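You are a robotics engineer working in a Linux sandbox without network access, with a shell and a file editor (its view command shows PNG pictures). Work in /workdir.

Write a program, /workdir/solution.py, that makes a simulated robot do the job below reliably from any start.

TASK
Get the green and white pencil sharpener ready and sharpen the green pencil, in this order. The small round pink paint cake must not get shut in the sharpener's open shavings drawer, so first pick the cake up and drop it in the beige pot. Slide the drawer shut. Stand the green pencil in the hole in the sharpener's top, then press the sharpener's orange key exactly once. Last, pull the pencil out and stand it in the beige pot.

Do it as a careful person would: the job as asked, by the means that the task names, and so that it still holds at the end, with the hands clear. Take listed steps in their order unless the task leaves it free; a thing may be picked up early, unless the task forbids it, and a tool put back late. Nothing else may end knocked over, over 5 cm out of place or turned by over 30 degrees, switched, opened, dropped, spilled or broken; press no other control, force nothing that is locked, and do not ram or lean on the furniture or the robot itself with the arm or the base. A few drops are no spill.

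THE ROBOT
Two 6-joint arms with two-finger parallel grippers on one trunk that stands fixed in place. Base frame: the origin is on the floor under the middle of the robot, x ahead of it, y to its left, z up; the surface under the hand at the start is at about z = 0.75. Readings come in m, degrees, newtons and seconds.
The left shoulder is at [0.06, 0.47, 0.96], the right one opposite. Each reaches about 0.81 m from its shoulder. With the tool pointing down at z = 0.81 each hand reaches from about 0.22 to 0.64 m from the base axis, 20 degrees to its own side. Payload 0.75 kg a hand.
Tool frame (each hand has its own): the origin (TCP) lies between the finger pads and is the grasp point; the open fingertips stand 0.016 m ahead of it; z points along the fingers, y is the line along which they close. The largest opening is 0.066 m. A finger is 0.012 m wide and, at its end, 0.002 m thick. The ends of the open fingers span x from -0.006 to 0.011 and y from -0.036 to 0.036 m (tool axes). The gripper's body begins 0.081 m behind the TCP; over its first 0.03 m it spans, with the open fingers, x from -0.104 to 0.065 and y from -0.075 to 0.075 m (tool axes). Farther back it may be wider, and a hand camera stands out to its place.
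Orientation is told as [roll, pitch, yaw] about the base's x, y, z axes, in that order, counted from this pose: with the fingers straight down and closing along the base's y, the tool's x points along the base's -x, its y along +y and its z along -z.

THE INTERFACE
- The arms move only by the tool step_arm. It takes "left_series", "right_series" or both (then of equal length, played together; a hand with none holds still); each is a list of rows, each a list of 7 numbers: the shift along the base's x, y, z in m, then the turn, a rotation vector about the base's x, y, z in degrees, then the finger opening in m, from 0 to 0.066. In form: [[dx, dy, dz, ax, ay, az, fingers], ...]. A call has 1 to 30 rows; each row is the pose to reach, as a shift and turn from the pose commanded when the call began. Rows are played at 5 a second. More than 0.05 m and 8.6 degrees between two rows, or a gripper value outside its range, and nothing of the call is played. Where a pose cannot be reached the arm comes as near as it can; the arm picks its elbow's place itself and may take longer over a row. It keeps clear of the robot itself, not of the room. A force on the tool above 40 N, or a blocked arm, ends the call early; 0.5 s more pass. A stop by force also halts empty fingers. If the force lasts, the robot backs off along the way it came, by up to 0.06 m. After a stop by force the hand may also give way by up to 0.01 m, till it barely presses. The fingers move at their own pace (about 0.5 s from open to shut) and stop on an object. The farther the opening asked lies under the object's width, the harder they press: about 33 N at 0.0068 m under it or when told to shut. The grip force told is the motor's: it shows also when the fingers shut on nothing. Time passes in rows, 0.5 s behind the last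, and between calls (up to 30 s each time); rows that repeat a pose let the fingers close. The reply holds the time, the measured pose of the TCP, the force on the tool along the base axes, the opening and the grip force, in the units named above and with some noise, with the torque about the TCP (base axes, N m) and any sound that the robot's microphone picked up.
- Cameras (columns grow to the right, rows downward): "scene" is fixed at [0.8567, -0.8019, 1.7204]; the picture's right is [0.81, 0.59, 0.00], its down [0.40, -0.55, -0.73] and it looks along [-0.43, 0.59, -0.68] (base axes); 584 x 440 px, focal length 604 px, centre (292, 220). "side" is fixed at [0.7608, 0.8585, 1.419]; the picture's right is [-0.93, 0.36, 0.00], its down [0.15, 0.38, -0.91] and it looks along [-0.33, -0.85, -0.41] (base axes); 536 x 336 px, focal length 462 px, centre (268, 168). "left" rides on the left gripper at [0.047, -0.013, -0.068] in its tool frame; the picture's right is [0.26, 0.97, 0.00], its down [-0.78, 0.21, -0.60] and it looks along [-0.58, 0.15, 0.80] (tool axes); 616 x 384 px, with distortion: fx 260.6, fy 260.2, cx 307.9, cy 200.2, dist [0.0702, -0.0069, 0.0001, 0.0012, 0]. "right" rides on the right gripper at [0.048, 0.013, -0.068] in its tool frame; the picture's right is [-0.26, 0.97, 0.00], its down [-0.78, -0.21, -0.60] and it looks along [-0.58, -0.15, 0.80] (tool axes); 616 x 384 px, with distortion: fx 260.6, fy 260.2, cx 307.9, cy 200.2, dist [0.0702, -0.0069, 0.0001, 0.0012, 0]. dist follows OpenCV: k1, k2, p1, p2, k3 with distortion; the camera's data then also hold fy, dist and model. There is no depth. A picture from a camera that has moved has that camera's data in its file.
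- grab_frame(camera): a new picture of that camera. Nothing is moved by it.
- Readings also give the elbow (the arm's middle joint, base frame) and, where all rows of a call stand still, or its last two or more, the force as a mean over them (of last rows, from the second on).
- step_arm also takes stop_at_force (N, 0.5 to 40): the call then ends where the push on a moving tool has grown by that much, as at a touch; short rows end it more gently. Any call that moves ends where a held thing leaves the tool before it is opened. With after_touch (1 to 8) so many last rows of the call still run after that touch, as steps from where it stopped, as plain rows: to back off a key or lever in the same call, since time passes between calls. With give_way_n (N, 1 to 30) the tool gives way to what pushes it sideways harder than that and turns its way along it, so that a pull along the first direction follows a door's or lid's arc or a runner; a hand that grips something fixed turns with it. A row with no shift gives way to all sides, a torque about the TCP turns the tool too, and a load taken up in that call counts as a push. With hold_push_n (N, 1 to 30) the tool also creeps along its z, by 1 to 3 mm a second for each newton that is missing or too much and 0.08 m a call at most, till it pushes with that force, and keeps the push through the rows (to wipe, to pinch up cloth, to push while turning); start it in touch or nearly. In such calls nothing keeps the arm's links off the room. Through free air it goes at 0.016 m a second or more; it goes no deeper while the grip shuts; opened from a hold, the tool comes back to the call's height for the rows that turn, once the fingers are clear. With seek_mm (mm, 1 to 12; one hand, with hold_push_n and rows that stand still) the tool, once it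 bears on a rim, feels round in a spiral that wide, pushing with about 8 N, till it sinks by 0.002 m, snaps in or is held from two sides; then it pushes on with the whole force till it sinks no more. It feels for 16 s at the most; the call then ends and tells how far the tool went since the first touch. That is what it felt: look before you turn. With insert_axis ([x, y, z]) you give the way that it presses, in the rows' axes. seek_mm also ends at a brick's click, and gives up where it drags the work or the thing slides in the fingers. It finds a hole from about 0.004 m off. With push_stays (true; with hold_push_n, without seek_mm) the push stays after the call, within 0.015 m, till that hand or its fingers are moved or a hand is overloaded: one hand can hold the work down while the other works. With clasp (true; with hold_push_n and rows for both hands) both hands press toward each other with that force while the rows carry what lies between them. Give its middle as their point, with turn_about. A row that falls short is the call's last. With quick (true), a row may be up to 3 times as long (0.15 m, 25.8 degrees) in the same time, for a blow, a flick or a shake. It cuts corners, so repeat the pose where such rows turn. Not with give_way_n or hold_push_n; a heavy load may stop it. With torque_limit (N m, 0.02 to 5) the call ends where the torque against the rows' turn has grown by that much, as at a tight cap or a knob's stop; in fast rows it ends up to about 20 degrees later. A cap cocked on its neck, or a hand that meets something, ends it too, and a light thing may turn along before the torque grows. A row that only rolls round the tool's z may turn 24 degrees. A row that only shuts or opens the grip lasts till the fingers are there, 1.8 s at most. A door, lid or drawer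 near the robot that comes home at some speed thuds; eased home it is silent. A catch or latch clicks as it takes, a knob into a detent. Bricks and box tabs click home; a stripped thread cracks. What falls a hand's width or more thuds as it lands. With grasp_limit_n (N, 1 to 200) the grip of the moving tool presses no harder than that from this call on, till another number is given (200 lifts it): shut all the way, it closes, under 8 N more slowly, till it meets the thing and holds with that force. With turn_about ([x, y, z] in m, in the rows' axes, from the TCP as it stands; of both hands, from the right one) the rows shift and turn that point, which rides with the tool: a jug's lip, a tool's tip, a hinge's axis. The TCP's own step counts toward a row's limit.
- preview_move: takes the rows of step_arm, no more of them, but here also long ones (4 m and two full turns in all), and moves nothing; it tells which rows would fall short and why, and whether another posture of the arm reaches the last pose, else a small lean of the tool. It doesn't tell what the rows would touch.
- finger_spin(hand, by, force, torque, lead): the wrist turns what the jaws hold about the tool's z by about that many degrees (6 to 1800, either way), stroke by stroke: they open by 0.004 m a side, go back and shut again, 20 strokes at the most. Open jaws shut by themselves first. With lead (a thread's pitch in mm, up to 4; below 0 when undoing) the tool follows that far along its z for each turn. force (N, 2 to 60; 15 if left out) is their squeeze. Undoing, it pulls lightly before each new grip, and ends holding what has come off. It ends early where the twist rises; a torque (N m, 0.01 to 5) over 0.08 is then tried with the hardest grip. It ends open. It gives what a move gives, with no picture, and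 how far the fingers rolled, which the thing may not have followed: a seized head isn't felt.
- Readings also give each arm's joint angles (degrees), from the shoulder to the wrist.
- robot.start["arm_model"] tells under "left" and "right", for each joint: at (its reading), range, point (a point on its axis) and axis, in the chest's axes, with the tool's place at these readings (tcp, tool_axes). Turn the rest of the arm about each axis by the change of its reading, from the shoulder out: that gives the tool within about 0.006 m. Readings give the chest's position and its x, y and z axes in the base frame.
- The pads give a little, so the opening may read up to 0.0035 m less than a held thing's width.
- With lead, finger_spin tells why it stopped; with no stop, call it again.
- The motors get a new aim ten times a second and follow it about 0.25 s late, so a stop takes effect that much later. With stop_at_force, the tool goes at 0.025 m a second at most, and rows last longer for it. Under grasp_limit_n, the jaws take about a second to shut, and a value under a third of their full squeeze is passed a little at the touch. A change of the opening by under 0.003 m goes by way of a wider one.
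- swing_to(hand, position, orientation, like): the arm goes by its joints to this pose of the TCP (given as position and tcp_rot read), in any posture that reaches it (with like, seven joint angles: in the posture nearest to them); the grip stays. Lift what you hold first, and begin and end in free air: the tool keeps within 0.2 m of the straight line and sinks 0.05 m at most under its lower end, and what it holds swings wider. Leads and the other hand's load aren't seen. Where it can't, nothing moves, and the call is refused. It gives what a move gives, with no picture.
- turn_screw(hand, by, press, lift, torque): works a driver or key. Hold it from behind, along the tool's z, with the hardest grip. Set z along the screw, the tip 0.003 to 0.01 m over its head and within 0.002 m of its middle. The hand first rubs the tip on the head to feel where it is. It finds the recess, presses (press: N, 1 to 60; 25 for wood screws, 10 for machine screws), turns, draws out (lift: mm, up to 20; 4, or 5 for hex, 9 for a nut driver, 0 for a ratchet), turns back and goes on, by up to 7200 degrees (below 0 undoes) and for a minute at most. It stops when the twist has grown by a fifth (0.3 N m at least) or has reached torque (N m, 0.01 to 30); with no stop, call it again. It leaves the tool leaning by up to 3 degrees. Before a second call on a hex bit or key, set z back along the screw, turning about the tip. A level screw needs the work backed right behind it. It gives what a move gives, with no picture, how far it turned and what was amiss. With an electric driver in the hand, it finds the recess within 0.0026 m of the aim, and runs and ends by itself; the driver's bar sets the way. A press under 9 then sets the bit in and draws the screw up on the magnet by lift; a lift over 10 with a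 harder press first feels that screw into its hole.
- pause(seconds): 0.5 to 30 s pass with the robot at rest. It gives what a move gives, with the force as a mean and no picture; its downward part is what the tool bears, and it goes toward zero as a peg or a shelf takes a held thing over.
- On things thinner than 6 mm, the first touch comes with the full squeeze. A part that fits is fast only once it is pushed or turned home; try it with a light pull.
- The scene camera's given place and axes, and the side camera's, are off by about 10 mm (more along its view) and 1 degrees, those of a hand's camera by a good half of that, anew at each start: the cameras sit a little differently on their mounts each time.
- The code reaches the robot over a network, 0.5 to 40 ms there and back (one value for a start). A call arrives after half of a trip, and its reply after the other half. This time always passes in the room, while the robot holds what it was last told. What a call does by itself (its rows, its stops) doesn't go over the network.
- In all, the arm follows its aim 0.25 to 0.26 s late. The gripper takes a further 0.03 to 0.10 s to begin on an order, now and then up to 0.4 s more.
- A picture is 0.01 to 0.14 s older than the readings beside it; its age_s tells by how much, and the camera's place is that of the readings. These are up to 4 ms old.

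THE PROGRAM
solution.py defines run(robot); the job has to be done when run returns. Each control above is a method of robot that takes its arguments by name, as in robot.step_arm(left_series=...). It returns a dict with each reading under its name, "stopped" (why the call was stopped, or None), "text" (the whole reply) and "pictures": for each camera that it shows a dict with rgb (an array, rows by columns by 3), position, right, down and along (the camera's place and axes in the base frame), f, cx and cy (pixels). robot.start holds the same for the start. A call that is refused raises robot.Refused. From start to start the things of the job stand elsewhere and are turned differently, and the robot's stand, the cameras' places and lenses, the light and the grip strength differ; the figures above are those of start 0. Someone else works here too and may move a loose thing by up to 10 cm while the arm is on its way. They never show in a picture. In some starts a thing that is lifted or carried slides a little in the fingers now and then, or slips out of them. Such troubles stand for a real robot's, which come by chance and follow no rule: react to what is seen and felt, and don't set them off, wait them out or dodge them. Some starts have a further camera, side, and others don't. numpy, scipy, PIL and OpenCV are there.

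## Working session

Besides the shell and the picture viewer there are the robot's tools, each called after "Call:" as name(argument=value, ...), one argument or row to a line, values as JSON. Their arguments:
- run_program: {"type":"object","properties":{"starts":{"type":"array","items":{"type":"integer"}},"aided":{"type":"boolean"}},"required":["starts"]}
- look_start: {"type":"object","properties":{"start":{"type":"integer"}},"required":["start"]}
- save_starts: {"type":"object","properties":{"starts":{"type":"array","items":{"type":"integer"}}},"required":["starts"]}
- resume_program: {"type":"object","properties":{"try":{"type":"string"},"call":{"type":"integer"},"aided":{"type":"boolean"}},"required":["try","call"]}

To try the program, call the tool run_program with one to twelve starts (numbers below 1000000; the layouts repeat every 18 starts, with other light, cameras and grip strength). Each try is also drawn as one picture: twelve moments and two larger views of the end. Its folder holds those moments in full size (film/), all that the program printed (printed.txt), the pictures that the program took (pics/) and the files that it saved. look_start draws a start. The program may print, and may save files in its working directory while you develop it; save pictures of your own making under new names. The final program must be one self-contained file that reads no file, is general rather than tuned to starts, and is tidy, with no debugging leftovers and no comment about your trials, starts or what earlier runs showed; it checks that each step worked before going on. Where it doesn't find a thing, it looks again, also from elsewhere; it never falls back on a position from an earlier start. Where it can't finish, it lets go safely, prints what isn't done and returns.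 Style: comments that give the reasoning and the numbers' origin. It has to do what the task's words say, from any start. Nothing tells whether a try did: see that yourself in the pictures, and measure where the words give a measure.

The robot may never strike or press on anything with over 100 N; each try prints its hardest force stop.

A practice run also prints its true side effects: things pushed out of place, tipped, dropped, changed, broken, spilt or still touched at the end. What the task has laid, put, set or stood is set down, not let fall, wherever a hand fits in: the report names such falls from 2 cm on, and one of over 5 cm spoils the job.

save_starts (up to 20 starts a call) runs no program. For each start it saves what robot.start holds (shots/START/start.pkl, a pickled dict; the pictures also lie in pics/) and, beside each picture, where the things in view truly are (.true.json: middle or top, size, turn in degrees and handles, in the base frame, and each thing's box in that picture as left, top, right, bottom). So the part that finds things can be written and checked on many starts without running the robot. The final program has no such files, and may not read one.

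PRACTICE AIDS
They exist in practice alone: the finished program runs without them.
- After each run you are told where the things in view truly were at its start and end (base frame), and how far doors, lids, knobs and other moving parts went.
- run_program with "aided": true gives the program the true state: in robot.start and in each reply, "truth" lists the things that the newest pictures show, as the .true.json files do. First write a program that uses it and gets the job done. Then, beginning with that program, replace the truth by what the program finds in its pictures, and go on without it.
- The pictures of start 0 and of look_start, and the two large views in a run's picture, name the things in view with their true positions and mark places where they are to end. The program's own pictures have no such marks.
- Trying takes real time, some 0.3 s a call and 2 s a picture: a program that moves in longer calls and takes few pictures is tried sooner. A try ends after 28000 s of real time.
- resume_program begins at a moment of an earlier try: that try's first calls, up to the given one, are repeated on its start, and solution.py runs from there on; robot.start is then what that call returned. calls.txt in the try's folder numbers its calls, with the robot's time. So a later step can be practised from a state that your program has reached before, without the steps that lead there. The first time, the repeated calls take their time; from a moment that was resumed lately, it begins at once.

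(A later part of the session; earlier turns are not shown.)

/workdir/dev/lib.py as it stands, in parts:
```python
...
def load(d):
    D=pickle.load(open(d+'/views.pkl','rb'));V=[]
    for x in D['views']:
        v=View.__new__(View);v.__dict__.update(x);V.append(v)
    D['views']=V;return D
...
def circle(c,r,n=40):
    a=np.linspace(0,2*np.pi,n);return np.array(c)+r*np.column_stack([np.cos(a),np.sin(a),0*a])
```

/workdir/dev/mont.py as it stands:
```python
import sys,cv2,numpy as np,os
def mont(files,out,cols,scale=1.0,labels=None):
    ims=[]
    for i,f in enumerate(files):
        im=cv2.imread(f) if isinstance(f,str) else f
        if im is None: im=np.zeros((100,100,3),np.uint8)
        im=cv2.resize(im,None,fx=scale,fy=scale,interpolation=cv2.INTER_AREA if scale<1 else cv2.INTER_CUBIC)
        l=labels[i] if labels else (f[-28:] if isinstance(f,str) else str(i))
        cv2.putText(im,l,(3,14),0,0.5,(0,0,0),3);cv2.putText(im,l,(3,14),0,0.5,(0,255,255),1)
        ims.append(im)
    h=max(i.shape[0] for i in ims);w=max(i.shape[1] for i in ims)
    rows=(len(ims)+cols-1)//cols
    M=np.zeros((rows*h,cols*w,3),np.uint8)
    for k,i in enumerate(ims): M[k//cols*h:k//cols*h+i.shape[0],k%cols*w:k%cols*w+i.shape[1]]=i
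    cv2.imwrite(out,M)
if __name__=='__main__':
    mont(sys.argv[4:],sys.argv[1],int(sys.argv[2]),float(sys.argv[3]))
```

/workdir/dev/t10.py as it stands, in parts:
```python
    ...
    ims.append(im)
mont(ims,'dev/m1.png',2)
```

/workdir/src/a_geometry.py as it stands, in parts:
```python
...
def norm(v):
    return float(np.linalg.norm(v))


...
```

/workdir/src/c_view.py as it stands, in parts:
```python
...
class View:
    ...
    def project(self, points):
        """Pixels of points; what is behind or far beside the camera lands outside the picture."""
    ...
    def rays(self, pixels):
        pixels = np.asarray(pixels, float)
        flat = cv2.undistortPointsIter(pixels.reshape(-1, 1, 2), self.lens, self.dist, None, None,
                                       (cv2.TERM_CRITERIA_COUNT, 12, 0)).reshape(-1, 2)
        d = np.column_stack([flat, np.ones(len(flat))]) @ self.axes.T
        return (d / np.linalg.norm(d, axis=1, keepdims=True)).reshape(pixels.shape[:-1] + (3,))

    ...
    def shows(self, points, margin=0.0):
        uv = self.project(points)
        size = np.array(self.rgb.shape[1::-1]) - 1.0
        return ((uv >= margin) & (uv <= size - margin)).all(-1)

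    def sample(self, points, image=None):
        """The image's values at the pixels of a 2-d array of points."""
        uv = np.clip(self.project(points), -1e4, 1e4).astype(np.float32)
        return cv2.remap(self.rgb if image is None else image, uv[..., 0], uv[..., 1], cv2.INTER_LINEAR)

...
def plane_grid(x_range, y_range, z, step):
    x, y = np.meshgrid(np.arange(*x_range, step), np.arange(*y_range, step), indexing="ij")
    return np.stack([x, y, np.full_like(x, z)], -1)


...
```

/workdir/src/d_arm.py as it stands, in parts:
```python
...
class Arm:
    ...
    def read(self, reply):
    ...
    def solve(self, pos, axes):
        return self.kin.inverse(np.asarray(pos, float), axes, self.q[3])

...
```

```bash
cd /workdir; cat src/c_view.py src/d_arm.py; cat dev/exp1.py; cat dev/lib.py
```

```text
# ----------------------------------------------------------------------------
# Pictures and where they were taken from
# ----------------------------------------------------------------------------
class View:
    """One picture with its lens and its (correctable) pose."""

    def __init__(self, picture):
        self.rgb = np.ascontiguousarray(np.asarray(picture["rgb"])[..., :3], dtype=np.uint8)
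        self.pos = np.array(picture["position"], float)
        u, _, vt = np.linalg.svd(np.column_stack([picture["right"], picture["down"], picture["along"]]))
        self.axes = u @ vt
        self.f = float(picture["f"])
        self.lens = np.array([[self.f, 0.0, picture["cx"]],
                              [0.0, picture.get("fy", self.f), picture["cy"]],
                              [0.0, 0.0, 1.0]])
        self.dist = np.array(picture.get("dist", np.zeros(5)), float)
        self.located = False     # True once the pose comes from the table's weave

    def project(self, points):
        """Pixels of points; what is behind or far beside the camera lands outside the picture."""
        c = (np.asarray(points, float) - self.pos) @ self.axes
        depth = np.maximum(c[..., 2], 1e-4)
        x, y = c[..., 0] / depth, c[..., 1] / depth
        k1, k2, p1, p2, k3 = self.dist
        r2 = np.minimum(x * x + y * y, 3.0)
        radial = 1.0 + r2 * (k1 + r2 * (k2 + r2 * k3))
        near = r2 < 3.0
        u = x * radial + near * (2 * p1 * x * y + p2 * (r2 + 2 * x * x))
        v = y * radial + near * (p1 * (r2 + 2 * y * y) + 2 * p2 * x * y)
        return np.stack([u * self.lens[0, 0] + self.lens[0, 2], v * self.lens[1, 1] + self.lens[1, 2]], -1)

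    def rays(self, pixels):
        pixels = np.asarray(pixels, float)
        flat = cv2.undistortPointsIter(pixels.reshape(-1, 1, 2), self.lens, self.dist, None, None,
                                       (cv2.TERM_CRITERIA_COUNT, 12, 0)).reshape(-1, 2)
        d = np.column_stack([flat, np.ones(len(flat))]) @ self.axes.T
        return (d / np.linalg.norm(d, axis=1, keepdims=True)).reshape(pixels.shape[:-1] + (3,))

    def on_plane(self, pixels, z):
        """Where the rays of these pixels meet the level plane at height z."""
        d = self.rays(pixels)
        return self.pos + d * ((z - self.pos[2]) / np.minimum(d[..., 2:], -0.02))

    def shows(self, points, margin=0.0):
        uv = self.project(points)
        size = np.array(self.rgb.shape[1::-1]) - 1.0
        return ((uv >= margin) & (uv <= size - margin)).all(-1)

    def sample(self, points, image=None):
        """The image's values at the pixels of a 2-d array of points."""
        uv = np.clip(self.project(points), -1e4, 1e4).astype(np.float32)
        return cv2.remap(self.rgb if image is None else image, uv[..., 0], uv[..., 1], cv2.INTER_LINEAR)

    def pixel_size(self, point):
        """Metres that one pixel spans at this point."""
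        return float((np.asarray(point) - self.pos) @ self.axes[:, 2]) / self.f


def plane_grid(x_range, y_range, z, step):
    x, y = np.meshgrid(np.arange(*x_range, step), np.arange(*y_range, step), indexing="ij")
    return np.stack([x, y, np.full_like(x, z)], -1)


# The table top is woven cane: a square lattice of dark holes that runs along the base's axes.
WEAVE_PITCH = np.array([0.0145, 0.0133])    # hole to hole along x and y, measured against known things
WEAVE_Z = 0.75
CELL_SAMPLES = 10                           # samples across one cell for its fingerprint
MAP_FIRST, MAP_SHAPE = np.array([0, -56]), (72, 84)   # cells: about x 0 to 1.04 m, y -0.74 to 0.37 m


class Weave:
    """Finds a camera's true pose from the weave.

    The readings are centimetres and degrees off, and the hole allows a few millimetres. The lattice
    tells a camera's tilt, turn, height and its place within a cell; no two cells of the weave look
    quite alike, so comparing them with a map gathered from this run's own pictures tells which cell.
    """

    def __init__(self):
        self.prints = np.zeros(MAP_SHAPE + (CELL_SAMPLES ** 2,), np.float32)
        self.known = np.zeros(MAP_SHAPE, bool)
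        self.origin = None

    def locate(self, view, doubt=4):
        """Corrects the view's pose, looking up to `doubt` cells away. Leaves it as it is on failure."""
        given = view.pos.copy(), view.axes.copy()
        for _ in range(2):
            fit = self._fit_lattice(view)
            if fit is None:
                break
            if fit[2] < 1.0:
                break
        if fit is not None and self._match_cells(view, *fit[:2], doubt):
            view.located = True
        else:
            view.pos, view.axes = given
        return view.located

    @staticmethod
    def _hole_pixels(view):
        """Dark spots of a hole's size in the picture laid flat on the table."""
        step = 0.0012
        reach = min(3.0 * (view.pos[2] - WEAVE_Z), 1.2)      # farther off the view is too flat
        coarse = plane_grid((0.15, 0.85), (-0.6, 0.3), WEAVE_Z, 0.01)
        seen = coarse[view.shows(coarse) & (np.linalg.norm(coarse - view.pos, axis=-1) < reach + 0.1)]
        if len(seen) < 30:
            return np.zeros((0, 2))
        low, high = seen.min(0) - 0.01, seen.max(0) + 0.01
        grid = plane_grid((low[0], high[0]), (low[1], high[1]), WEAVE_Z, step)
        flat = view.sample(grid, cv2.GaussianBlur(view.rgb[..., 0].astype(np.float32), (0, 0), 0.6))
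        fine, wide = cv2.GaussianBlur(flat, (0, 0), 1.8), cv2.GaussianBlur(flat, (0, 0), 3.6)
        dark = (wide - fine) / (wide + 20.0)
        inside = cv2.erode((flat > 0).astype(np.uint8), np.ones((11, 11)), borderValue=0) > 0
        i, j = np.nonzero((dark == cv2.dilate(dark, np.ones((7, 7)))) & (dark > 0.07) & inside)
        peak = dark[i, j]
        di = 0.5 * (dark[i - 1, j] - dark[i + 1, j]) / (dark[i - 1, j] + dark[i + 1, j] - 2 * peak - 1e-9)
        dj = 0.5 * (dark[i, j - 1] - dark[i, j + 1]) / (dark[i, j - 1] + dark[i, j + 1] - 2 * peak - 1e-9)
        return view.project(grid[i, j] + step * np.column_stack([di, dj, 0 * di]))

    def _fit_lattice(self, view):
        """Turns and lifts the view till the holes form the lattice.

        Returns the holes' cells, the lattice's phase and how many degrees the view was turned.
        """
        pixels = self._hole_pixels(view)
        if len(pixels) < 25:
            return None
        rays = view.rays(pixels)

        def cells(change):
            d = rays @ to_matrix(change[:3]).T
            drop = WEAVE_Z - view.pos[2] - 0.01 * change[3]
            return (view.pos[:2] + d[:, :2] * (drop / np.minimum(d[:, 2:], -0.02))) / WEAVE_PITCH

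        # First by the steps between neighbours, which needs no numbering of the holes.
        change = np.zeros(4)
        for tolerance in (0.3, 0.2, 0.15):
            at = cells(change)
            tree, pairs = cKDTree(at), []
            for step in ((1, 0), (0, 1)):
                ahead, neighbour = tree.query(at + step)
                in_row = np.nonzero((ahead < tolerance) & (tree.query(at - step)[0] < tolerance))[0]
                pairs.append(np.column_stack([in_row, neighbour[in_row], np.tile(step, (len(in_row), 1))]))
            pairs = np.vstack(pairs)
            if len(pairs) < 20:
                return None

            def step_errors(c):
                at = cells(c)
                return (at[pairs[:, 1]] - at[pairs[:, 0]] - pairs[:, 2:]).ravel()

            change = least_squares(step_errors, change, loss="soft_l1", f_scale=0.05, xtol=1e-4).x
        # Then by the holes' places in the whole lattice.
        holes = np.unique(pairs[:, :2])
        for _ in range(2):
            at = cells(change)[holes]
            phase = np.angle(np.exp(2j * np.pi * at).mean(0)) / (2 * np.pi)
            index = np.round(at - phase)
            fit = least_squares(lambda c: (cells(c)[holes] - index - c[4:]).ravel(), np.r_[change, phase],
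                                loss="cauchy", f_scale=0.08, xtol=1e-5)
            change, phase = fit.x[:4], fit.x[4:]
        good = np.abs(fit.fun.reshape(-1, 2)).max(1) < 0.12
        if good.sum() < 20 or good.mean() < 0.6:
            return None
        view.axes = to_matrix(change[:3]) @ view.axes
        view.pos = view.pos + UP * 0.01 * change[3]
        view.holes = int(good.sum())
        return index[good].astype(int), phase, norm(change)

    def _match_cells(self, view, index, phase, doubt):
        """Shifts the view by the whole cells at which its fingerprints fit the map; adds them to it."""
        if self.origin is not None:
            whole = np.round(self.origin - phase).astype(int)
            index, phase = index - whole, phase + whole
        index = index[((index - MAP_FIRST >= doubt) & (index - MAP_FIRST < np.array(MAP_SHAPE) - doubt)).all(1)]
        if len(index) < 20:
            return False
        across = (np.arange(CELL_SAMPLES) + 0.5) / CELL_SAMPLES - 0.5
        offsets = np.stack(np.meshgrid(across, across, indexing="ij"), -1).reshape(-1, 2)
        xy = (index[:, None] + phase + offsets) * WEAVE_PITCH
        blur = max(0.3, 0.0005 / np.median([view.pixel_size(at_height(p, WEAVE_Z)) for p in xy[::5, 0]]))
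        image = cv2.GaussianBlur(view.rgb[..., 1].astype(np.float32), (0, 0), blur)
        looks = view.sample(np.dstack([xy, np.full(xy.shape[:2], WEAVE_Z)]), image)
        looks = (looks - looks.mean(1, keepdims=True)) / (looks.std(1, keepdims=True) + 1e-3)
        # A fingerprint is what sets a cell apart from the mean of its neighbours.
        i, j = (index - MAP_FIRST).T
        sheet, filled = np.zeros_like(self.prints), np.zeros(MAP_SHAPE, np.float32)
        sheet[i, j], filled[i, j] = looks, 1.0
        prints = looks - uniform_filter(sheet, (3, 3, 1))[i, j] / uniform_filter(filled, 3)[i, j, None]
        prints /= np.linalg.norm(prints, axis=1, keepdims=True) + 1e-3

        shift = (0, 0)
        if self.origin is None:
            self.origin = phase
        else:
            length = np.linalg.norm(self.prints, axis=-1) + 1e-6
            scores = {}
            for a in range(-doubt, doubt + 1):
                for b in range(-doubt, doubt + 1):
                    likeness = (self.prints[i + a, j + b] * prints).sum(1) / length[i + a, j + b]
                    scores[a, b] = likeness.sum() / np.sqrt(max(self.known[i + a, j + b].sum(), 15))
            second, best = sorted(scores.values())[-2:]
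            view.score = best, second
            # Unrelated cells score about 0.25 (one sigma) in this measure.
            if best < 1.0 or best < 1.6 * second:
                return False
            shift = max(scores, key=scores.get)
            view.pos = view.pos + at_height((shift + self.origin - phase) * WEAVE_PITCH, 0.0)
        self.prints[i + shift[0], j + shift[1]] += prints
        self.known[i + shift[0], j + shift[1]] = True
        view.cells = index + shift
        return True


# ----------------------------------------------------------------------------
# Moving an arm to true poses
# ----------------------------------------------------------------------------
OPEN = 0.066
ROW_SHIFT, ROW_TURN = 0.047, 8.2      # a little under what one row may hold
# A joint rests this many degrees short of its aim, on the side it came from (measured at the readings).
FRICTION = np.array([0.12, 1.15, 0.45, 0.15, 0.27, 0.15])


class Interrupted(Exception):
    """The robot ended a move early: the load slipped out, or the arm was blocked."""


class Arm:
    """Moves one arm by its true joint angles.

    A reading is the true angle less a fixed offset of up to some degrees. The offsets, and how the
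    camera sits on the hand, are fitted to the pictures that the weave has located.
    """

    def __init__(self, robot, side):
        self.robot, self.side = robot, side
        self.kin = Kinematics(robot.start, side)
        self.offsets = np.zeros(6)
        self.mount = np.zeros(6)        # camera's shift (mm) and turn, in its own axes
        self.shots = []                 # (joint readings, camera's given place in the tool frame, view)
        self.push = np.array([-FRICTION, FRICTION])     # extra aim that a joint needs going down / up
        self.aim = None                 # the commanded pose, known exactly after anchor()
        self.opening = OPEN
        self.read(robot.start)

    def read(self, reply):
        side = self.side
        self.reply = reply
        self.width = reply[side + "_grip_width"]
        self.reading = self.kin.from_reading(reply[side + "_joint angles"])
        # The pose is told more finely than the joints; use it wherever it fixes them well.
        if abs(self.reading[4]) > 12.0 and self.reading[2] > 22.0:
            axes = Rotation.from_euler("xyz", reply[side + "_tcp_rot"], degrees=True).as_matrix() @ FINGERS_DOWN
            self.reading = self.kin.inverse(np.array(reply[side + "_position"]), axes, self.reading[3])

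    @property
    def q(self):
        return self.reading + self.offsets

    @property
    def pose(self):
        return self.kin.forward(self.q)

    def solve(self, pos, axes):
        return self.kin.inverse(np.asarray(pos, float), axes, self.q[3])

    def room(self, q):
        return self.kin.room(q - self.offsets)

    # -- calibration ---------------------------------------------------------
    def _camera(self, readings, in_tool, offsets, mount):
        pos, axes = self.kin.forward(readings + offsets)
        camera_axes = axes @ in_tool[1]
        camera_pos = pos + (axes @ in_tool[0][..., None])[..., 0] + camera_axes @ mount[:3] / 1000.0
        return camera_pos, camera_axes @ to_matrix(mount[3:])

    def predict(self, view):
        """Corrects a new hand picture's pose by the calibration. Returns its record for learn()."""
        pos, axes = self.kin.forward(self.reading)
        self.camera_in_tool = axes.T @ (view.pos - pos), axes.T @ view.axes
        view.pos, view.axes = self._camera(self.reading, self.camera_in_tool, self.offsets, self.mount)
        return self.reading.copy(), self.camera_in_tool, view

    def calibrate(self, frame_doubt=0.0):
        """Fits offsets and mount. Returns how far the weave's frame lies off the base's (at most doubt)."""
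        readings = np.array([shot[0] for shot in self.shots])
        in_tool = [np.array([shot[1][k] for shot in self.shots]) for k in (0, 1)]
        seen_pos = np.array([shot[2].pos for shot in self.shots])
        seen_axes = np.array([shot[2].axes for shot in self.shots])
        # A picture is good to about 0.5 mm and 0.1 degrees; the newest are nearest to the work at hand.
        weight = np.ones((len(readings), 1))
        weight[-2:] = 1.5
        spread = np.r_[[2.5] * 6, [4.0] * 3, [0.4] * 3]      # offsets; mount shift and turn

        def errors(x):
            pos, axes = self._camera(readings, in_tool, x[:6], x[6:12])
            shift = seen_pos - pos - at_height(x[12:] * frame_doubt, 0.0)
            turn = to_rotvec(seen_axes @ np.swapaxes(axes, 1, 2))
            return np.r_[(weight * np.hstack([shift / 0.0005, turn / 0.1])).ravel(), x[:12] / spread, x[12:]]

        fit = least_squares(errors, np.r_[self.offsets, self.mount, 0.0, 0.0], loss="soft_l1", f_scale=2.0)
        self.offsets, self.mount = fit.x[:6], fit.x[6:12]
        return at_height(fit.x[12:] * frame_doubt, 0.0)

    # -- motion --------------------------------------------------------------
    def _rest_aim(self, readings):
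        """The aim that leaves the joints at these readings with no pull against their friction."""
        wrist = self.kin.links(readings)[1]
        reach = np.linalg.norm((wrist - self.kin.shoulder)[..., :2], axis=-1)
        # The arm's weight sags the shoulder by 1.1 degrees at 0.38 m of reach and 1.75 at 0.55 m.
        return readings - np.array([0, -0.2, 0.25, 0, 0.15, 0]) - reach[..., None] * np.array([0, 3.55, 0, 0, 0, 0])

    def anchor(self):
        """Rows count from the commanded pose, which no reading tells; swing_to sets it outright."""
        aim = self._rest_aim(self.reading)
        pos, axes = self.kin.forward(aim)
        angles = Rotation.from_matrix(axes @ FINGERS_DOWN).as_euler("xyz", degrees=True)
        like = np.insert(aim * self.kin.signs, 2, 0.0)
        self.read(self.robot.swing_to(hand=self.side, position=pos.tolist(), orientation=angles.tolist(),
                                      like=like.tolist()))
        self.aim = pos, axes

    def _play(self, aims):
        """Sends these joint aims as rows, with rows put in between wherever a step is too long."""
        poses, last = [], self.kin.inverse(*self.aim, aims[0][3])
        for aim in aims:
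            for count in range(1, 40):
                pos, axes = self.kin.forward(np.linspace(last, aim, count + 1))
                pos[0], axes[0] = poses[-1] if poses else self.aim
                turns = np.linalg.norm(to_rotvec(axes[1:] @ np.swapaxes(axes[:-1], 1, 2)), axis=1)
                if np.linalg.norm(np.diff(pos, axis=0), axis=1).max() < ROW_SHIFT and turns.max() < ROW_TURN:
                    break
            poses += zip(pos[1:], axes[1:])
            last = aim
        while poses:
            # A call's turn is one rotation vector, so it has to stay well under a half turn.
            turns = to_rotvec(np.array([axes for _, axes in poses[:30]]) @ self.aim[1].T)
            count = int(np.argmax(np.r_[np.linalg.norm(turns, axis=1) > 150.0, True]))
            rows = [[*(pos - self.aim[0]).tolist(), *turn.tolist(), self.opening]
                    for (pos, _), turn in zip(poses[:count], turns)]
            self.read(self.robot.step_arm(**{self.side + "_series": rows}))
            if self.reply["stopped"]:
                self.aim = self.kin.forward(self._rest_aim(self.reading))
                raise Interrupted(self.reply["stopped"])
            self.aim, poses = poses[count - 1], poses[count:]

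    def follow(self, path, learn=True, relax=True):
        """Goes through these true postures, one a row, each joint aimed beyond its friction."""
        path = np.asarray(path) - self.offsets
        steps = np.diff(np.vstack([self.reading, path]), axis=0)
        way = np.clip(steps / 0.03, -1.0, 1.0)
        extra = np.where(way > 0, self.push[1], self.push[0]) * np.abs(way)
        aims = self._rest_aim(path) + extra
        # Two rows let the joints arrive; taking the extra off again keeps them from creeping on.
        self._play([*aims, aims[-1], aims[-1]] + [self._rest_aim(path[-1])] * relax)
        if learn:
            short = np.clip(path[-1] - self.reading, -0.4, 0.4) * (np.abs(way[-1]) == 1.0)
            self.push[(way[-1] > 0).astype(int), np.arange(6)] += 0.6 * short
            self.push = np.clip(self.push, [-FRICTION - 0.6, FRICTION - 0.7], [-FRICTION + 0.7, FRICTION + 0.6])

    def joint_path(self, start, goal, step=0.035):
        """A straight path in the joints, eased at both ends, in rows of at most `step` at the TCP."""
        pos, axes = self.kin.forward(np.linspace(start, goal, 12))
        turn = np.linalg.norm(to_rotvec(axes[1:] @ np.swapaxes(axes[:-1], 1, 2)), axis=1).sum()
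        rows = max(np.linalg.norm(np.diff(pos, axis=0), axis=1).sum() / step, turn / (200.0 * step),
                   np.abs(goal - start).max() / 9.0)
        share = np.linspace(0.0, 1.0, int(np.ceil(1.25 * rows)) + 2)[1:, None]
        return start + (goal - start) * (0.5 * share + 0.25 * (1.0 - np.cos(np.pi * share)))

    def line_path(self, pos, axes, step):
        """A path that takes the TCP straight to this pose."""
        here, now = self.pose
        turn = to_rotvec(axes @ now.T)
        share = np.linspace(0.0, 1.0, int(max(norm(pos - here) / step, norm(turn) / 4.0)) + 2)[1:, None]
        return self.solve(here + (pos - here) * share, Rotation.from_rotvec(turn * share, degrees=True).as_matrix() @ now)

    def move_line(self, pos, axes=None, step=0.015, **how):
        self.follow(self.line_path(np.asarray(pos, float), self.pose[1] if axes is None else axes, step), **how)

    def settle(self, pos, axes, tolerance=0.0012, point=np.zeros(3), tries=6):
        """Nudges the arm till this point of the tool is where the pose has it. Returns what is left."""
        for attempt in range(tries + 1):
            here, now = self.pose
            left = norm(pos + axes @ point - here - now @ point)
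            if attempt == tries or (left < tolerance and norm(to_rotvec(axes @ now.T)) < 1.0):
                return left
            self.move_line(pos, axes, step=0.008)

    def grip(self, opening, **how):
        self.opening = float(opening)
        self.read(self.robot.step_arm(**{self.side + "_series": [[0, 0, 0, 0, 0, 0, self.opening]] * 2}, **how))

import pickle
np.set_printoptions(precision=4,suppress=True,linewidth=200)
SURVEY={'right':[(48,0,86,0,94,48),(53,0,100,5,78,-45),(40,11,88,-3,72,-125),(46,30,58,-22,74,22),(50,22,74,15,68,100),(30,-11,112,-3,66,100)],
        'left':[(-62,24,60,0,92,-35),(-62,19,78,-12,73,50),(-52,24,70,-10,72,115),(-38,29,60,-7,67,16),(-54,29,67,12,62,-75)]}
def run(robot):
    arms={s:Arm(robot,s) for s in('left','right')};W=Weave();views=[]
    def look(cam,doubt=5):
        v=View(robot.grab_frame(camera=cam)['pictures'][cam]);v.cam=cam
        if cam in arms:rec=arms[cam].predict(v)
        p0,R0=v.pos.copy(),v.axes.copy()
        ok=W.locate(v,doubt)
        if ok and cam in arms:arms[cam].shots.append(rec)
        v.q={s:a.q.copy() for s,a in arms.items()};v.rd={s:a.reading.copy() for s,a in arms.items()};v.w={s:a.width for s,a in arms.items()}
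        print(cam,ok,getattr(v,'holes',0),'d',np.round((v.pos-p0)*1e3,1),np.round(to_rotvec(v.axes@R0.T),2));views.append(v);return v
    def go(a,p,R):
        q=a.solve(p,R);a.follow(a.joint_path(a.q,q));print(a.side,a.reply['time'],'room %.0f'%a.room(q),np.round(q),'err',np.round((a.pose[0]-p)*1e3,1),np.round(a.q-q,2))
    for a in arms.values():a.anchor()
    look('scene')
    for s,o in(('right','left'),('left','right')):
        a=arms[s];sg=1 if s=='right' else -1
        go(arms[o],np.array([0.3,0.42*sg,1.1]),tool_axes(0))
        for q in SURVEY[s]:
            go(a,*a.kin.forward(np.array(q,float)));look(s)
    sh=[a.calibrate(0.03) for a in arms.values()];print(sh);sh=np.mean(sh,0)
    W.origin=W.origin-sh[:2]/WEAVE_PITCH
    for v in views:v.pos=v.pos-sh
    for a in arms.values():a.calibrate();print(a.offsets.round(2),a.mount.round(2))
    L,R=arms['left'],arms['right']
    go(L,np.array([0.40,0.20,1.0]),tool_axes(-90,50))
    for yaw,tilt,g in((0,0,0.066),(90,0,0.066),(90,0,0.0),(-90,0,0.042),(45,0,0.008)):
        go(R,np.array([0.42,-0.06,0.93]),tool_axes(yaw,tilt));R.grip(g);look('left',2);look('scene')
    R.grip(0.066)
    go(L,np.array([0.3,0.42,1.1]),tool_axes(0))
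    for p,ax in(((0.42,-0.1,0.90),tool_axes(20)),((0.43,-0.1,0.93),tool_axes(20)),((0.435,-0.1,0.925),tool_axes(20)),((0.435,-0.105,0.92),tool_axes(20)),((0.53,-0.08,0.95),tool_axes(30,25)),((0.535,-0.08,0.955),tool_axes(30,25)),((0.53,-0.075,0.945),tool_axes(30,25))):
        p=np.array(p);go(R,p,ax)
        for k in range(4):
            if R.settle(p,ax,0.0008,tries=1)<0.0008:break
            print('    ',np.round((R.pose[0]-p)*1e3,1))
        print('   done',k,np.round((R.pose[0]-p)*1e3,1),R.push.round(2).ravel());look('right',2)
    pickle.dump(dict(views=[v.__dict__ for v in views],off={s:a.offsets for s,a in arms.items()},start={k:v for k,v in robot.start.items() if k!='pictures'}),open('views.pkl','wb'))
import pickle,sys,glob,json,os,time
sys.path.insert(0,'/workdir/dev')
from mont import mont
for f in sorted(glob.glob('/workdir/src/[a-y]_*.py')):exec(compile(open(f).read(),f,'exec'))
np.set_printoptions(precision=4,suppress=True,linewidth=200)
def load(d):
    D=pickle.load(open(d+'/views.pkl','rb'));V=[]
    for x in D['views']:
        v=View.__new__(View);v.__dict__.update(x);V.append(v)
    D['views']=V;return D
def zoom(v,k=2):return cv2.resize(v.rgb[...,::-1],None,fx=k,fy=k,interpolation=cv2.INTER_CUBIC)
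def draw(im,v,P,k=2,col=(0,255,0),closed=False):
    P=np.array(P,float)
    if closed:P=np.vstack([P,P[:1]])
    P=np.vstack([np.linspace(a,b,8) for a,b in zip(P,P[1:])])
    uv=(v.project(P)+0.5)*k-0.5
    cv2.polylines(im,[np.round(np.clip(uv,-1e4,1e4)*16).astype(np.int32)],False,col,1,cv2.LINE_AA,4)
def box(im,v,p,R,lo,hi,k=2,col=(0,255,0)):
    import itertools
    C=np.array(list(itertools.product(*zip(lo,hi))))@R.T+p
    for a,b in((0,1),(2,3),(4,5),(6,7),(0,2),(1,3),(4,6),(5,7),(0,4),(1,5),(2,6),(3,7)):draw(im,v,[C[a],C[b]],k,col)
def circle(c,r,n=40):
    a=np.linspace(0,2*np.pi,n);return np.array(c)+r*np.column_stack([np.cos(a),np.sin(a),0*a])
```

```bash
cd /workdir; ls runs/005_start7 runs/005_start7/pics | head -60; cat dev/summ.py; cat dev/mont.py; cat shots/7/pics/*scene*.true.json | head -c 5000
```

```text
runs/005_start7:
calls.txt
film
film.png
pics
printed.txt
solution.py
views.pkl

runs/005_start7/pics:
000_left.json
000_left.png
000_right.json
000_right.png
000_scene.json
000_scene.png
000_side.json
000_side.png
003_scene.json
003_scene.png
007_right.json
007_right.png
010_right.json
010_right.png
012_right.json
012_right.png
015_right.json
015_right.png
017_right.json
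017_right.png
020_right.json
020_right.png
024_left.json
024_left.png
026_left.json
026_left.png
029_left.json
029_left.png
032_left.json
032_left.png
034_left.json
034_left.png
040_left.json
040_left.png
041_scene.json
041_scene.png
045_left.json
045_left.png
046_scene.json
046_scene.png
049_left.json
049_left.png
050_scene.json
050_scene.png
055_left.json
055_left.png
056_scene.json
056_scene.png
060_left.json
060_left.png
import json,glob,pickle,sys,numpy as np
def things(s):
    th={}
    for f in glob.glob(f'shots/{s}/pics/*.true.json'):
        for t in json.load(open(f))['things']: th[t['name']]=t
    return th
if __name__=='__main__':
  for s in map(int,sys.argv[1:]):
    d=pickle.load(open(f'shots/{s}/start.pkl','rb'))
    th=things(s)
    g=lambda n:th[n]['centre'][:2] if n in th else None
    print(s,len(d['pictures']),'shp',g('electric pencil sharpener') or g('sharpener key'),'pot',g('brush pot'),'cake',g('rose paint cake'),'pen',g('coloured pencil'),th['coloured pencil']['yaw'],th['shavings drawer']['now'])
import sys,cv2,numpy as np,os
def mont(files,out,cols,scale=1.0,labels=None):
    ims=[]
    for i,f in enumerate(files):
        im=cv2.imread(f) if isinstance(f,str) else f
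        if im is None: im=np.zeros((100,100,3),np.uint8)
        im=cv2.resize(im,None,fx=scale,fy=scale,interpolation=cv2.INTER_AREA if scale<1 else cv2.INTER_CUBIC)
        l=labels[i] if labels else (f[-28:] if isinstance(f,str) else str(i))
        cv2.putText(im,l,(3,14),0,0.5,(0,0,0),3);cv2.putText(im,l,(3,14),0,0.5,(0,255,255),1)
        ims.append(im)
    h=max(i.shape[0] for i in ims);w=max(i.shape[1] for i in ims)
    rows=(len(ims)+cols-1)//cols
    M=np.zeros((rows*h,cols*w,3),np.uint8)
    for k,i in enumerate(ims): M[k//cols*h:k//cols*h+i.shape[0],k%cols*w:k%cols*w+i.shape[1]]=i
    cv2.imwrite(out,M)
if __name__=='__main__':
    mont(sys.argv[4:],sys.argv[1],int(sys.argv[2]),float(sys.argv[3]))
{"time_s": 0.0, "things": [{"name": "rose paint cake", "centre": [0.49, -0.04, 0.756], "size": [0.042, 0.042, 0.012], "yaw": 34.0, "tilt": 0, "foot_top_z": [0.75, 0.762], "box": [310, 345, 341, 374]}, {"name": "brush pot", "centre": [0.31, -0.118, 0.8], "size": [0.08, 0.08, 0.1], "yaw": -111.0, "tilt": 0, "foot_top_z": [0.75, 0.85], "box": [149, 280, 217, 370]}, {"name": "shavings drawer", "centre": [0.54, 0.028, 0.772], "handles": [[0.5, 0.027, 0.779]], "moves": "slides", "axis": [-1.0, -0.02, 0.0], "now": 0.054, "shut_open": [0.0, 0.055], "box": [347, 297, 403, 359]}, {"name": "coloured pencil", "centre": [0.372, 0.052, 0.753], "size": [0.17, 0.008, 0.007], "yaw": 71.0, "tilt": 0, "foot_top_z": [0.75, 0.757], "box": [243, 263, 326, 317]}, {"name": "sharpener hole", "top": [0.614, 0.03, 0.823], "size": [0.011, 0.011], "yaw": -89.0}, {"name": "sharpener key", "centre": [0.586, 0.029, 0.867], "handles": [[0.586, 0.029, 0.872]], "moves": "slides", "axis": [0.0, 0.0, -1.0], "now": -0.0, "shut_open": [0.0, 0.003], "box": [413, 295, 425, 306]}, {"name": "eraser", "centre":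 [0.3, 0.1, 0.756], "size": [0.062, 0.022, 0.012], "yaw": -90.0, "tilt": 0, "foot_top_z": [0.75, 0.762], "box": [251, 237, 281, 267]}, {"name": "ink pad", "centre": [0.449, -0.215, 0.756], "size": [0.11, 0.072, 0.012], "yaw": -90.0, "tilt": 0, "foot_top_z": [0.75, 0.761], "box": [198, 399, 276, 440]}, {"name": "rubber stamp", "centre": [0.45, -0.31, 0.789], "size": [0.062, 0.032, 0.078], "yaw": -78.0, "tilt": 0, "foot_top_z": [0.75, 0.828], "handles": [[0.45, -0.31, 0.811]]}, {"name": "ink pad lid", "centre": [0.521, -0.215, 0.753], "handles": [[0.559, -0.215, 0.755]], "moves": "turns", "axis": [0.0, 1.0, 0.0], "pivot": [0.485, -0.215, 0.759], "now": 180.0, "shut_open": [0.0, 180.0], "box": [266, 425, 303, 440]}, {"name": "electric pencil sharpener", "centre": [0.614, 0.03, 0.808], "size": [0.084, 0.1, 0.116], "yaw": -89.0, "tilt": 0, "foot_top_z": [0.75, 0.866], "box": [387, 289, 481, 401]}, {"name": "embosser lever", "centre": [0.649, -0.09, 0.846], "handles": [[0.605, -0.09, 0.89]], "moves": "turns", "axis": [0.0, -1.0, 0.0], "pivot": [0.745, -0.09, 0.786], "now": -24.0, "shut_open": [-24.0, 1.0], "box": [369, 342, 472, 440]}, {"name": "dryer switch", "centre": [0.59, -0.4, 0.805], "handles": [[0.59, -0.4, 0.807]], "moves": "slides", "axis": [-1.0, 0.0, 0.0], "now": 0.0, "shut_open": [0.0, 0.01]}, {"name": "craft dryer", "centre": [0.555, -0.4, 0.776], "size": [0.21, 0.049, 0.052], "yaw": 180.0, "tilt": 0, "foot_top_z": [0.75, 0.802]}, {"name": "card embosser", "centre": [0.65, -0.09, 0.775], "size": [0.124, 0.23, 0.05], "yaw": -90.0, "tilt": 0, "foot_top_z": [0.75, 0.8], "box": [314, 366, 514, 440]}]}
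```

```bash
cd /workdir; cat > dev/t11.py <<'E'
exec(open('/workdir/dev/lib.py').read())
D=load('runs/005_start7');V=D['views']
ims=[]
for i,v in enumerate(V[:12]):
    im=v.rgb[...,::-1].copy();im=cv2.resize(im,(616,384));cv2.putText(im,str(i)+v.cam,(5,20),0,0.7,(0,0,255),2);ims.append(im)
cv2.imwrite('dev/m1.png',np.vstack([np.hstack(ims[k:k+3]) for k in range(0,12,3)]))
for i,v in enumerate(V):print(i,v.cam,v.located,v.pos)
E
python3 dev/t11.py
```

```text
0 scene True [ 0.7327 -0.4955  1.462 ]
1 right True [ 0.253  -0.1858  1.1538]
2 right True [ 0.2624 -0.2316  1.0821]
3 right True [ 0.4489 -0.2249  1.0827]
4 right True [ 0.4239 -0.1211  1.0663]
5 right True [ 0.3455 -0.0128  1.0832]
6 right True [ 0.3473 -0.2555  1.0923]
7 left True [0.2481 0.0424 1.112 ]
8 left True [0.263  0.065  1.0535]
9 left True [0.3928 0.068  1.0635]
10 left True [0.4621 0.1346 1.0687]
11 left True [0.3695 0.0142 1.0468]
12 left True [0.3863 0.2751 1.0196]
13 scene True [ 0.7324 -0.4957  1.462 ]
14 left True [0.3864 0.2751 1.0198]
15 scene True [ 0.7327 -0.4957  1.4618]
16 left True [0.3864 0.2755 1.0191]
17 scene True [ 0.7327 -0.4956  1.462 ]
18 left True [0.3862 0.2755 1.0195]
19 scene True [ 0.7322 -0.4957  1.4621]
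20 left True [0.3864 0.2751 1.0206]
21 scene True [ 0.7326 -0.4954  1.4621]
22 right True [ 0.3623 -0.1031  0.9737]
23 right True [ 0.3722 -0.1025  1.004 ]
24 right True [ 0.3777 -0.1025  0.9987]
25 right True [ 0.3775 -0.1073  0.993 ]
26 right True [ 0.4523 -0.1049  0.993 ]
27 right True [ 0.457  -0.1039  0.9984]
28 right True [ 0.4519 -0.1     0.9879]
```

View /workdir/dev/m1.png

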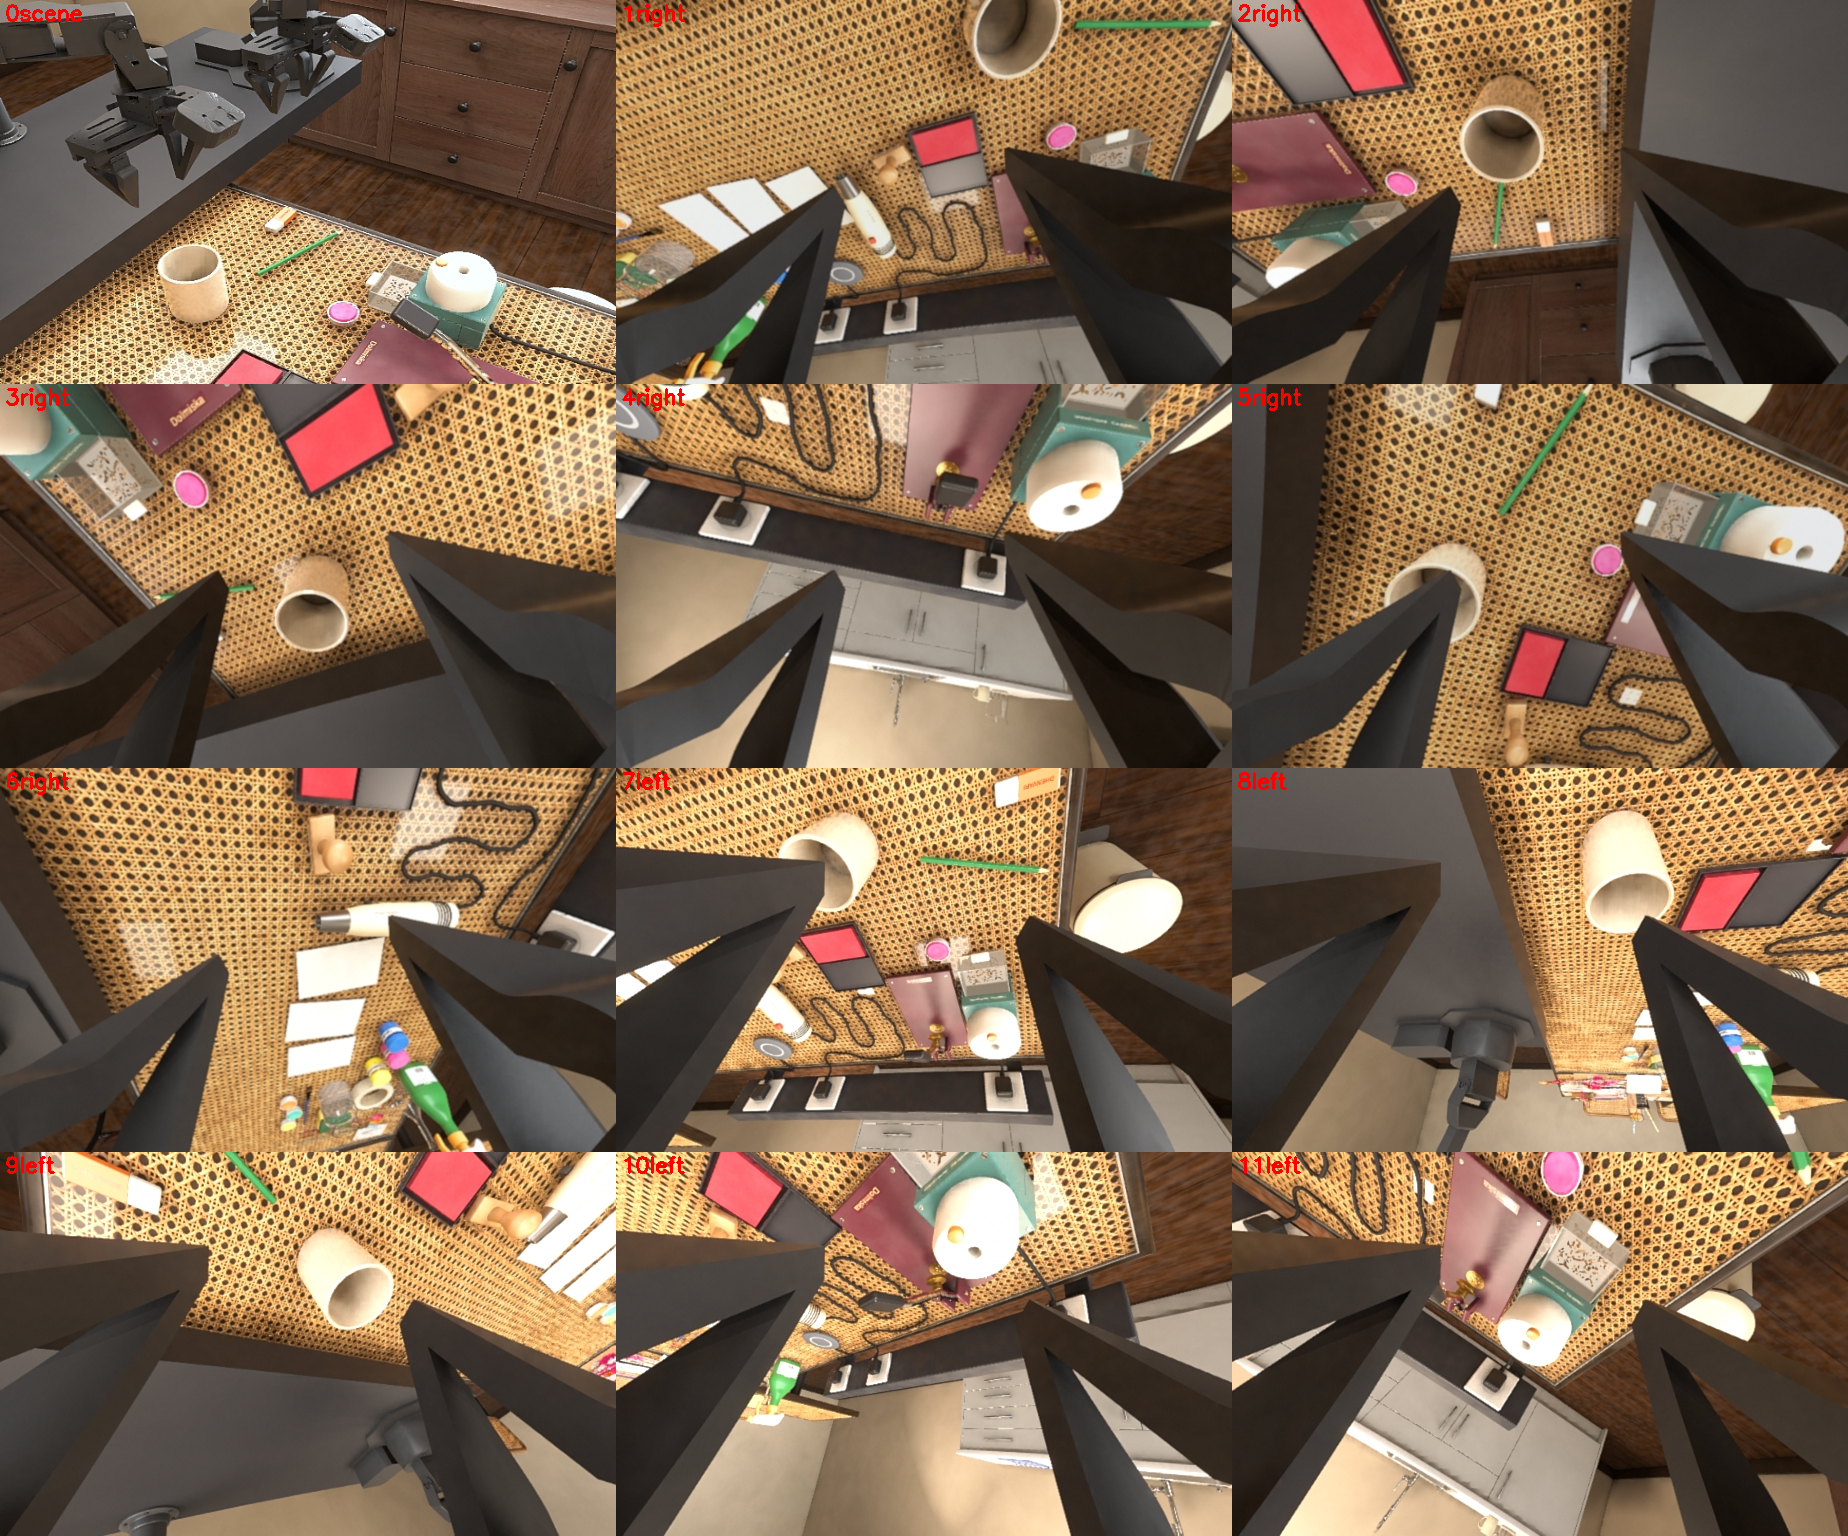

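```bash
cd /workdir; cat > dev/t12.py <<'E'
exec(open('/workdir/dev/lib.py').read())
D=load('runs/005_start7');V=D['views']
def tri(obs):
    A=np.zeros((3,3));b=np.zeros(3)
    def err(p):return np.concatenate([v.project(p)-uv for v,uv in obs])
    for v,uv in obs:
        d=v.rays(uv);M=np.eye(3)-np.outer(d,d);A+=M;b+=M@v.pos
    f=least_squares(err,np.linalg.solve(A,b),loss='soft_l1',f_scale=0.5)
    return f.x,np.linalg.norm(f.fun.reshape(-1,2),axis=1)
def blob(v,P,r,score,thr=0.5):
    g=plane_grid((P[0]-r,P[0]+r),(P[1]-r,P[1]+r),P[2],r/60)
    if not v.shows(g).all():return None,None
    im=v.sample(g).astype(float);s=score(im)
    s=cv2.GaussianBlur(s,(0,0),1.5)
    c=np.median(s[45:75,45:75]);o=np.median(np.r_[s[:8].ravel(),s[-8:].ravel(),s[:,:8].ravel(),s[:,-8:].ravel()])
    m=(s>(c+o)/2).astype(np.uint8);n,l,st,ce=cv2.connectedComponentsWithStats(m)
    k=l[60,60]
    vis=im.astype(np.uint8)[...,::-1].copy()
    if k==0 or c-o<20:return None,vis
    x,y,w,h,a=st[k]
    if not(0.85<w/h<1.18) or a/(w*h)<0.72 or w>110:return None,vis
    cv2.circle(vis,(int(ce[k][0]),int(ce[k][1])),int(w/2),(0,255,0))
    return v.project(np.array([P[0]-r+ce[k][1]*r/60,P[1]-r+ce[k][0]*r/60,P[2]])),vis
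T={'cake':([0.49,-0.04,0.762],0.03,lambda im:im[...,2]-im[...,1]),'hole':([0.614,0.03,0.866],0.012,lambda im:-im.sum(-1)/3),'key':([0.586,0.029,0.872],0.014,lambda im:im[...,0]-im[...,2])}
vis=[];lab=[]
for n,(P,r,sc) in T.items():
    P=np.array(P);Q=P.copy()
    for it in range(3):
        obs=[];ids=[]
        for i,v in enumerate(V):
            uv,im=blob(v,Q,r,sc)
            if uv is not None:obs.append((v,uv));ids.append(i)
            if it==2 and uv is not None:vis.append(im);lab.append(str(i))
        Q,e=tri(obs)
    print(n,(Q-P)*1e3,ids,e.round(1))
mont(vis,'dev/m1.png',12,1,lab)
E
python3 dev/t12.py
```

```text
cake [ 6.7941 -3.7141  5.7048] [0, 1, 2, 3, 5, 7, 12, 13, 14, 15, 16, 17, 18, 19, 20, 21, 22, 23, 24, 25] [0.2 0.1 0.2 0.3 0.1 0.1 0.1 0.2 0.2 0.2 0.1 0.2 0.1 0.2 0.2 0.2 0.2 0.2 0.2 0.2]
hole [-33.3065 -15.9535  20.8156] [4] [0.]Traceback (most recent call last):
  File "/workdir/dev/t12.py", line 34, in <module>
    Q,e=tri(obs)
        ~~~^^^^^
  File "/workdir/dev/t12.py", line 8, in tri
    f=least_squares(err,np.linalg.solve(A,b),loss='soft_l1',f_scale=0.5)
                        ~~~~~~~~~~~~~~~^^^^^
    r = gufunc(a, b, signature=signature)
    raise LinAlgError("Singular matrix")
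numpy.linalg.LinAlgError: Singular matrix
```

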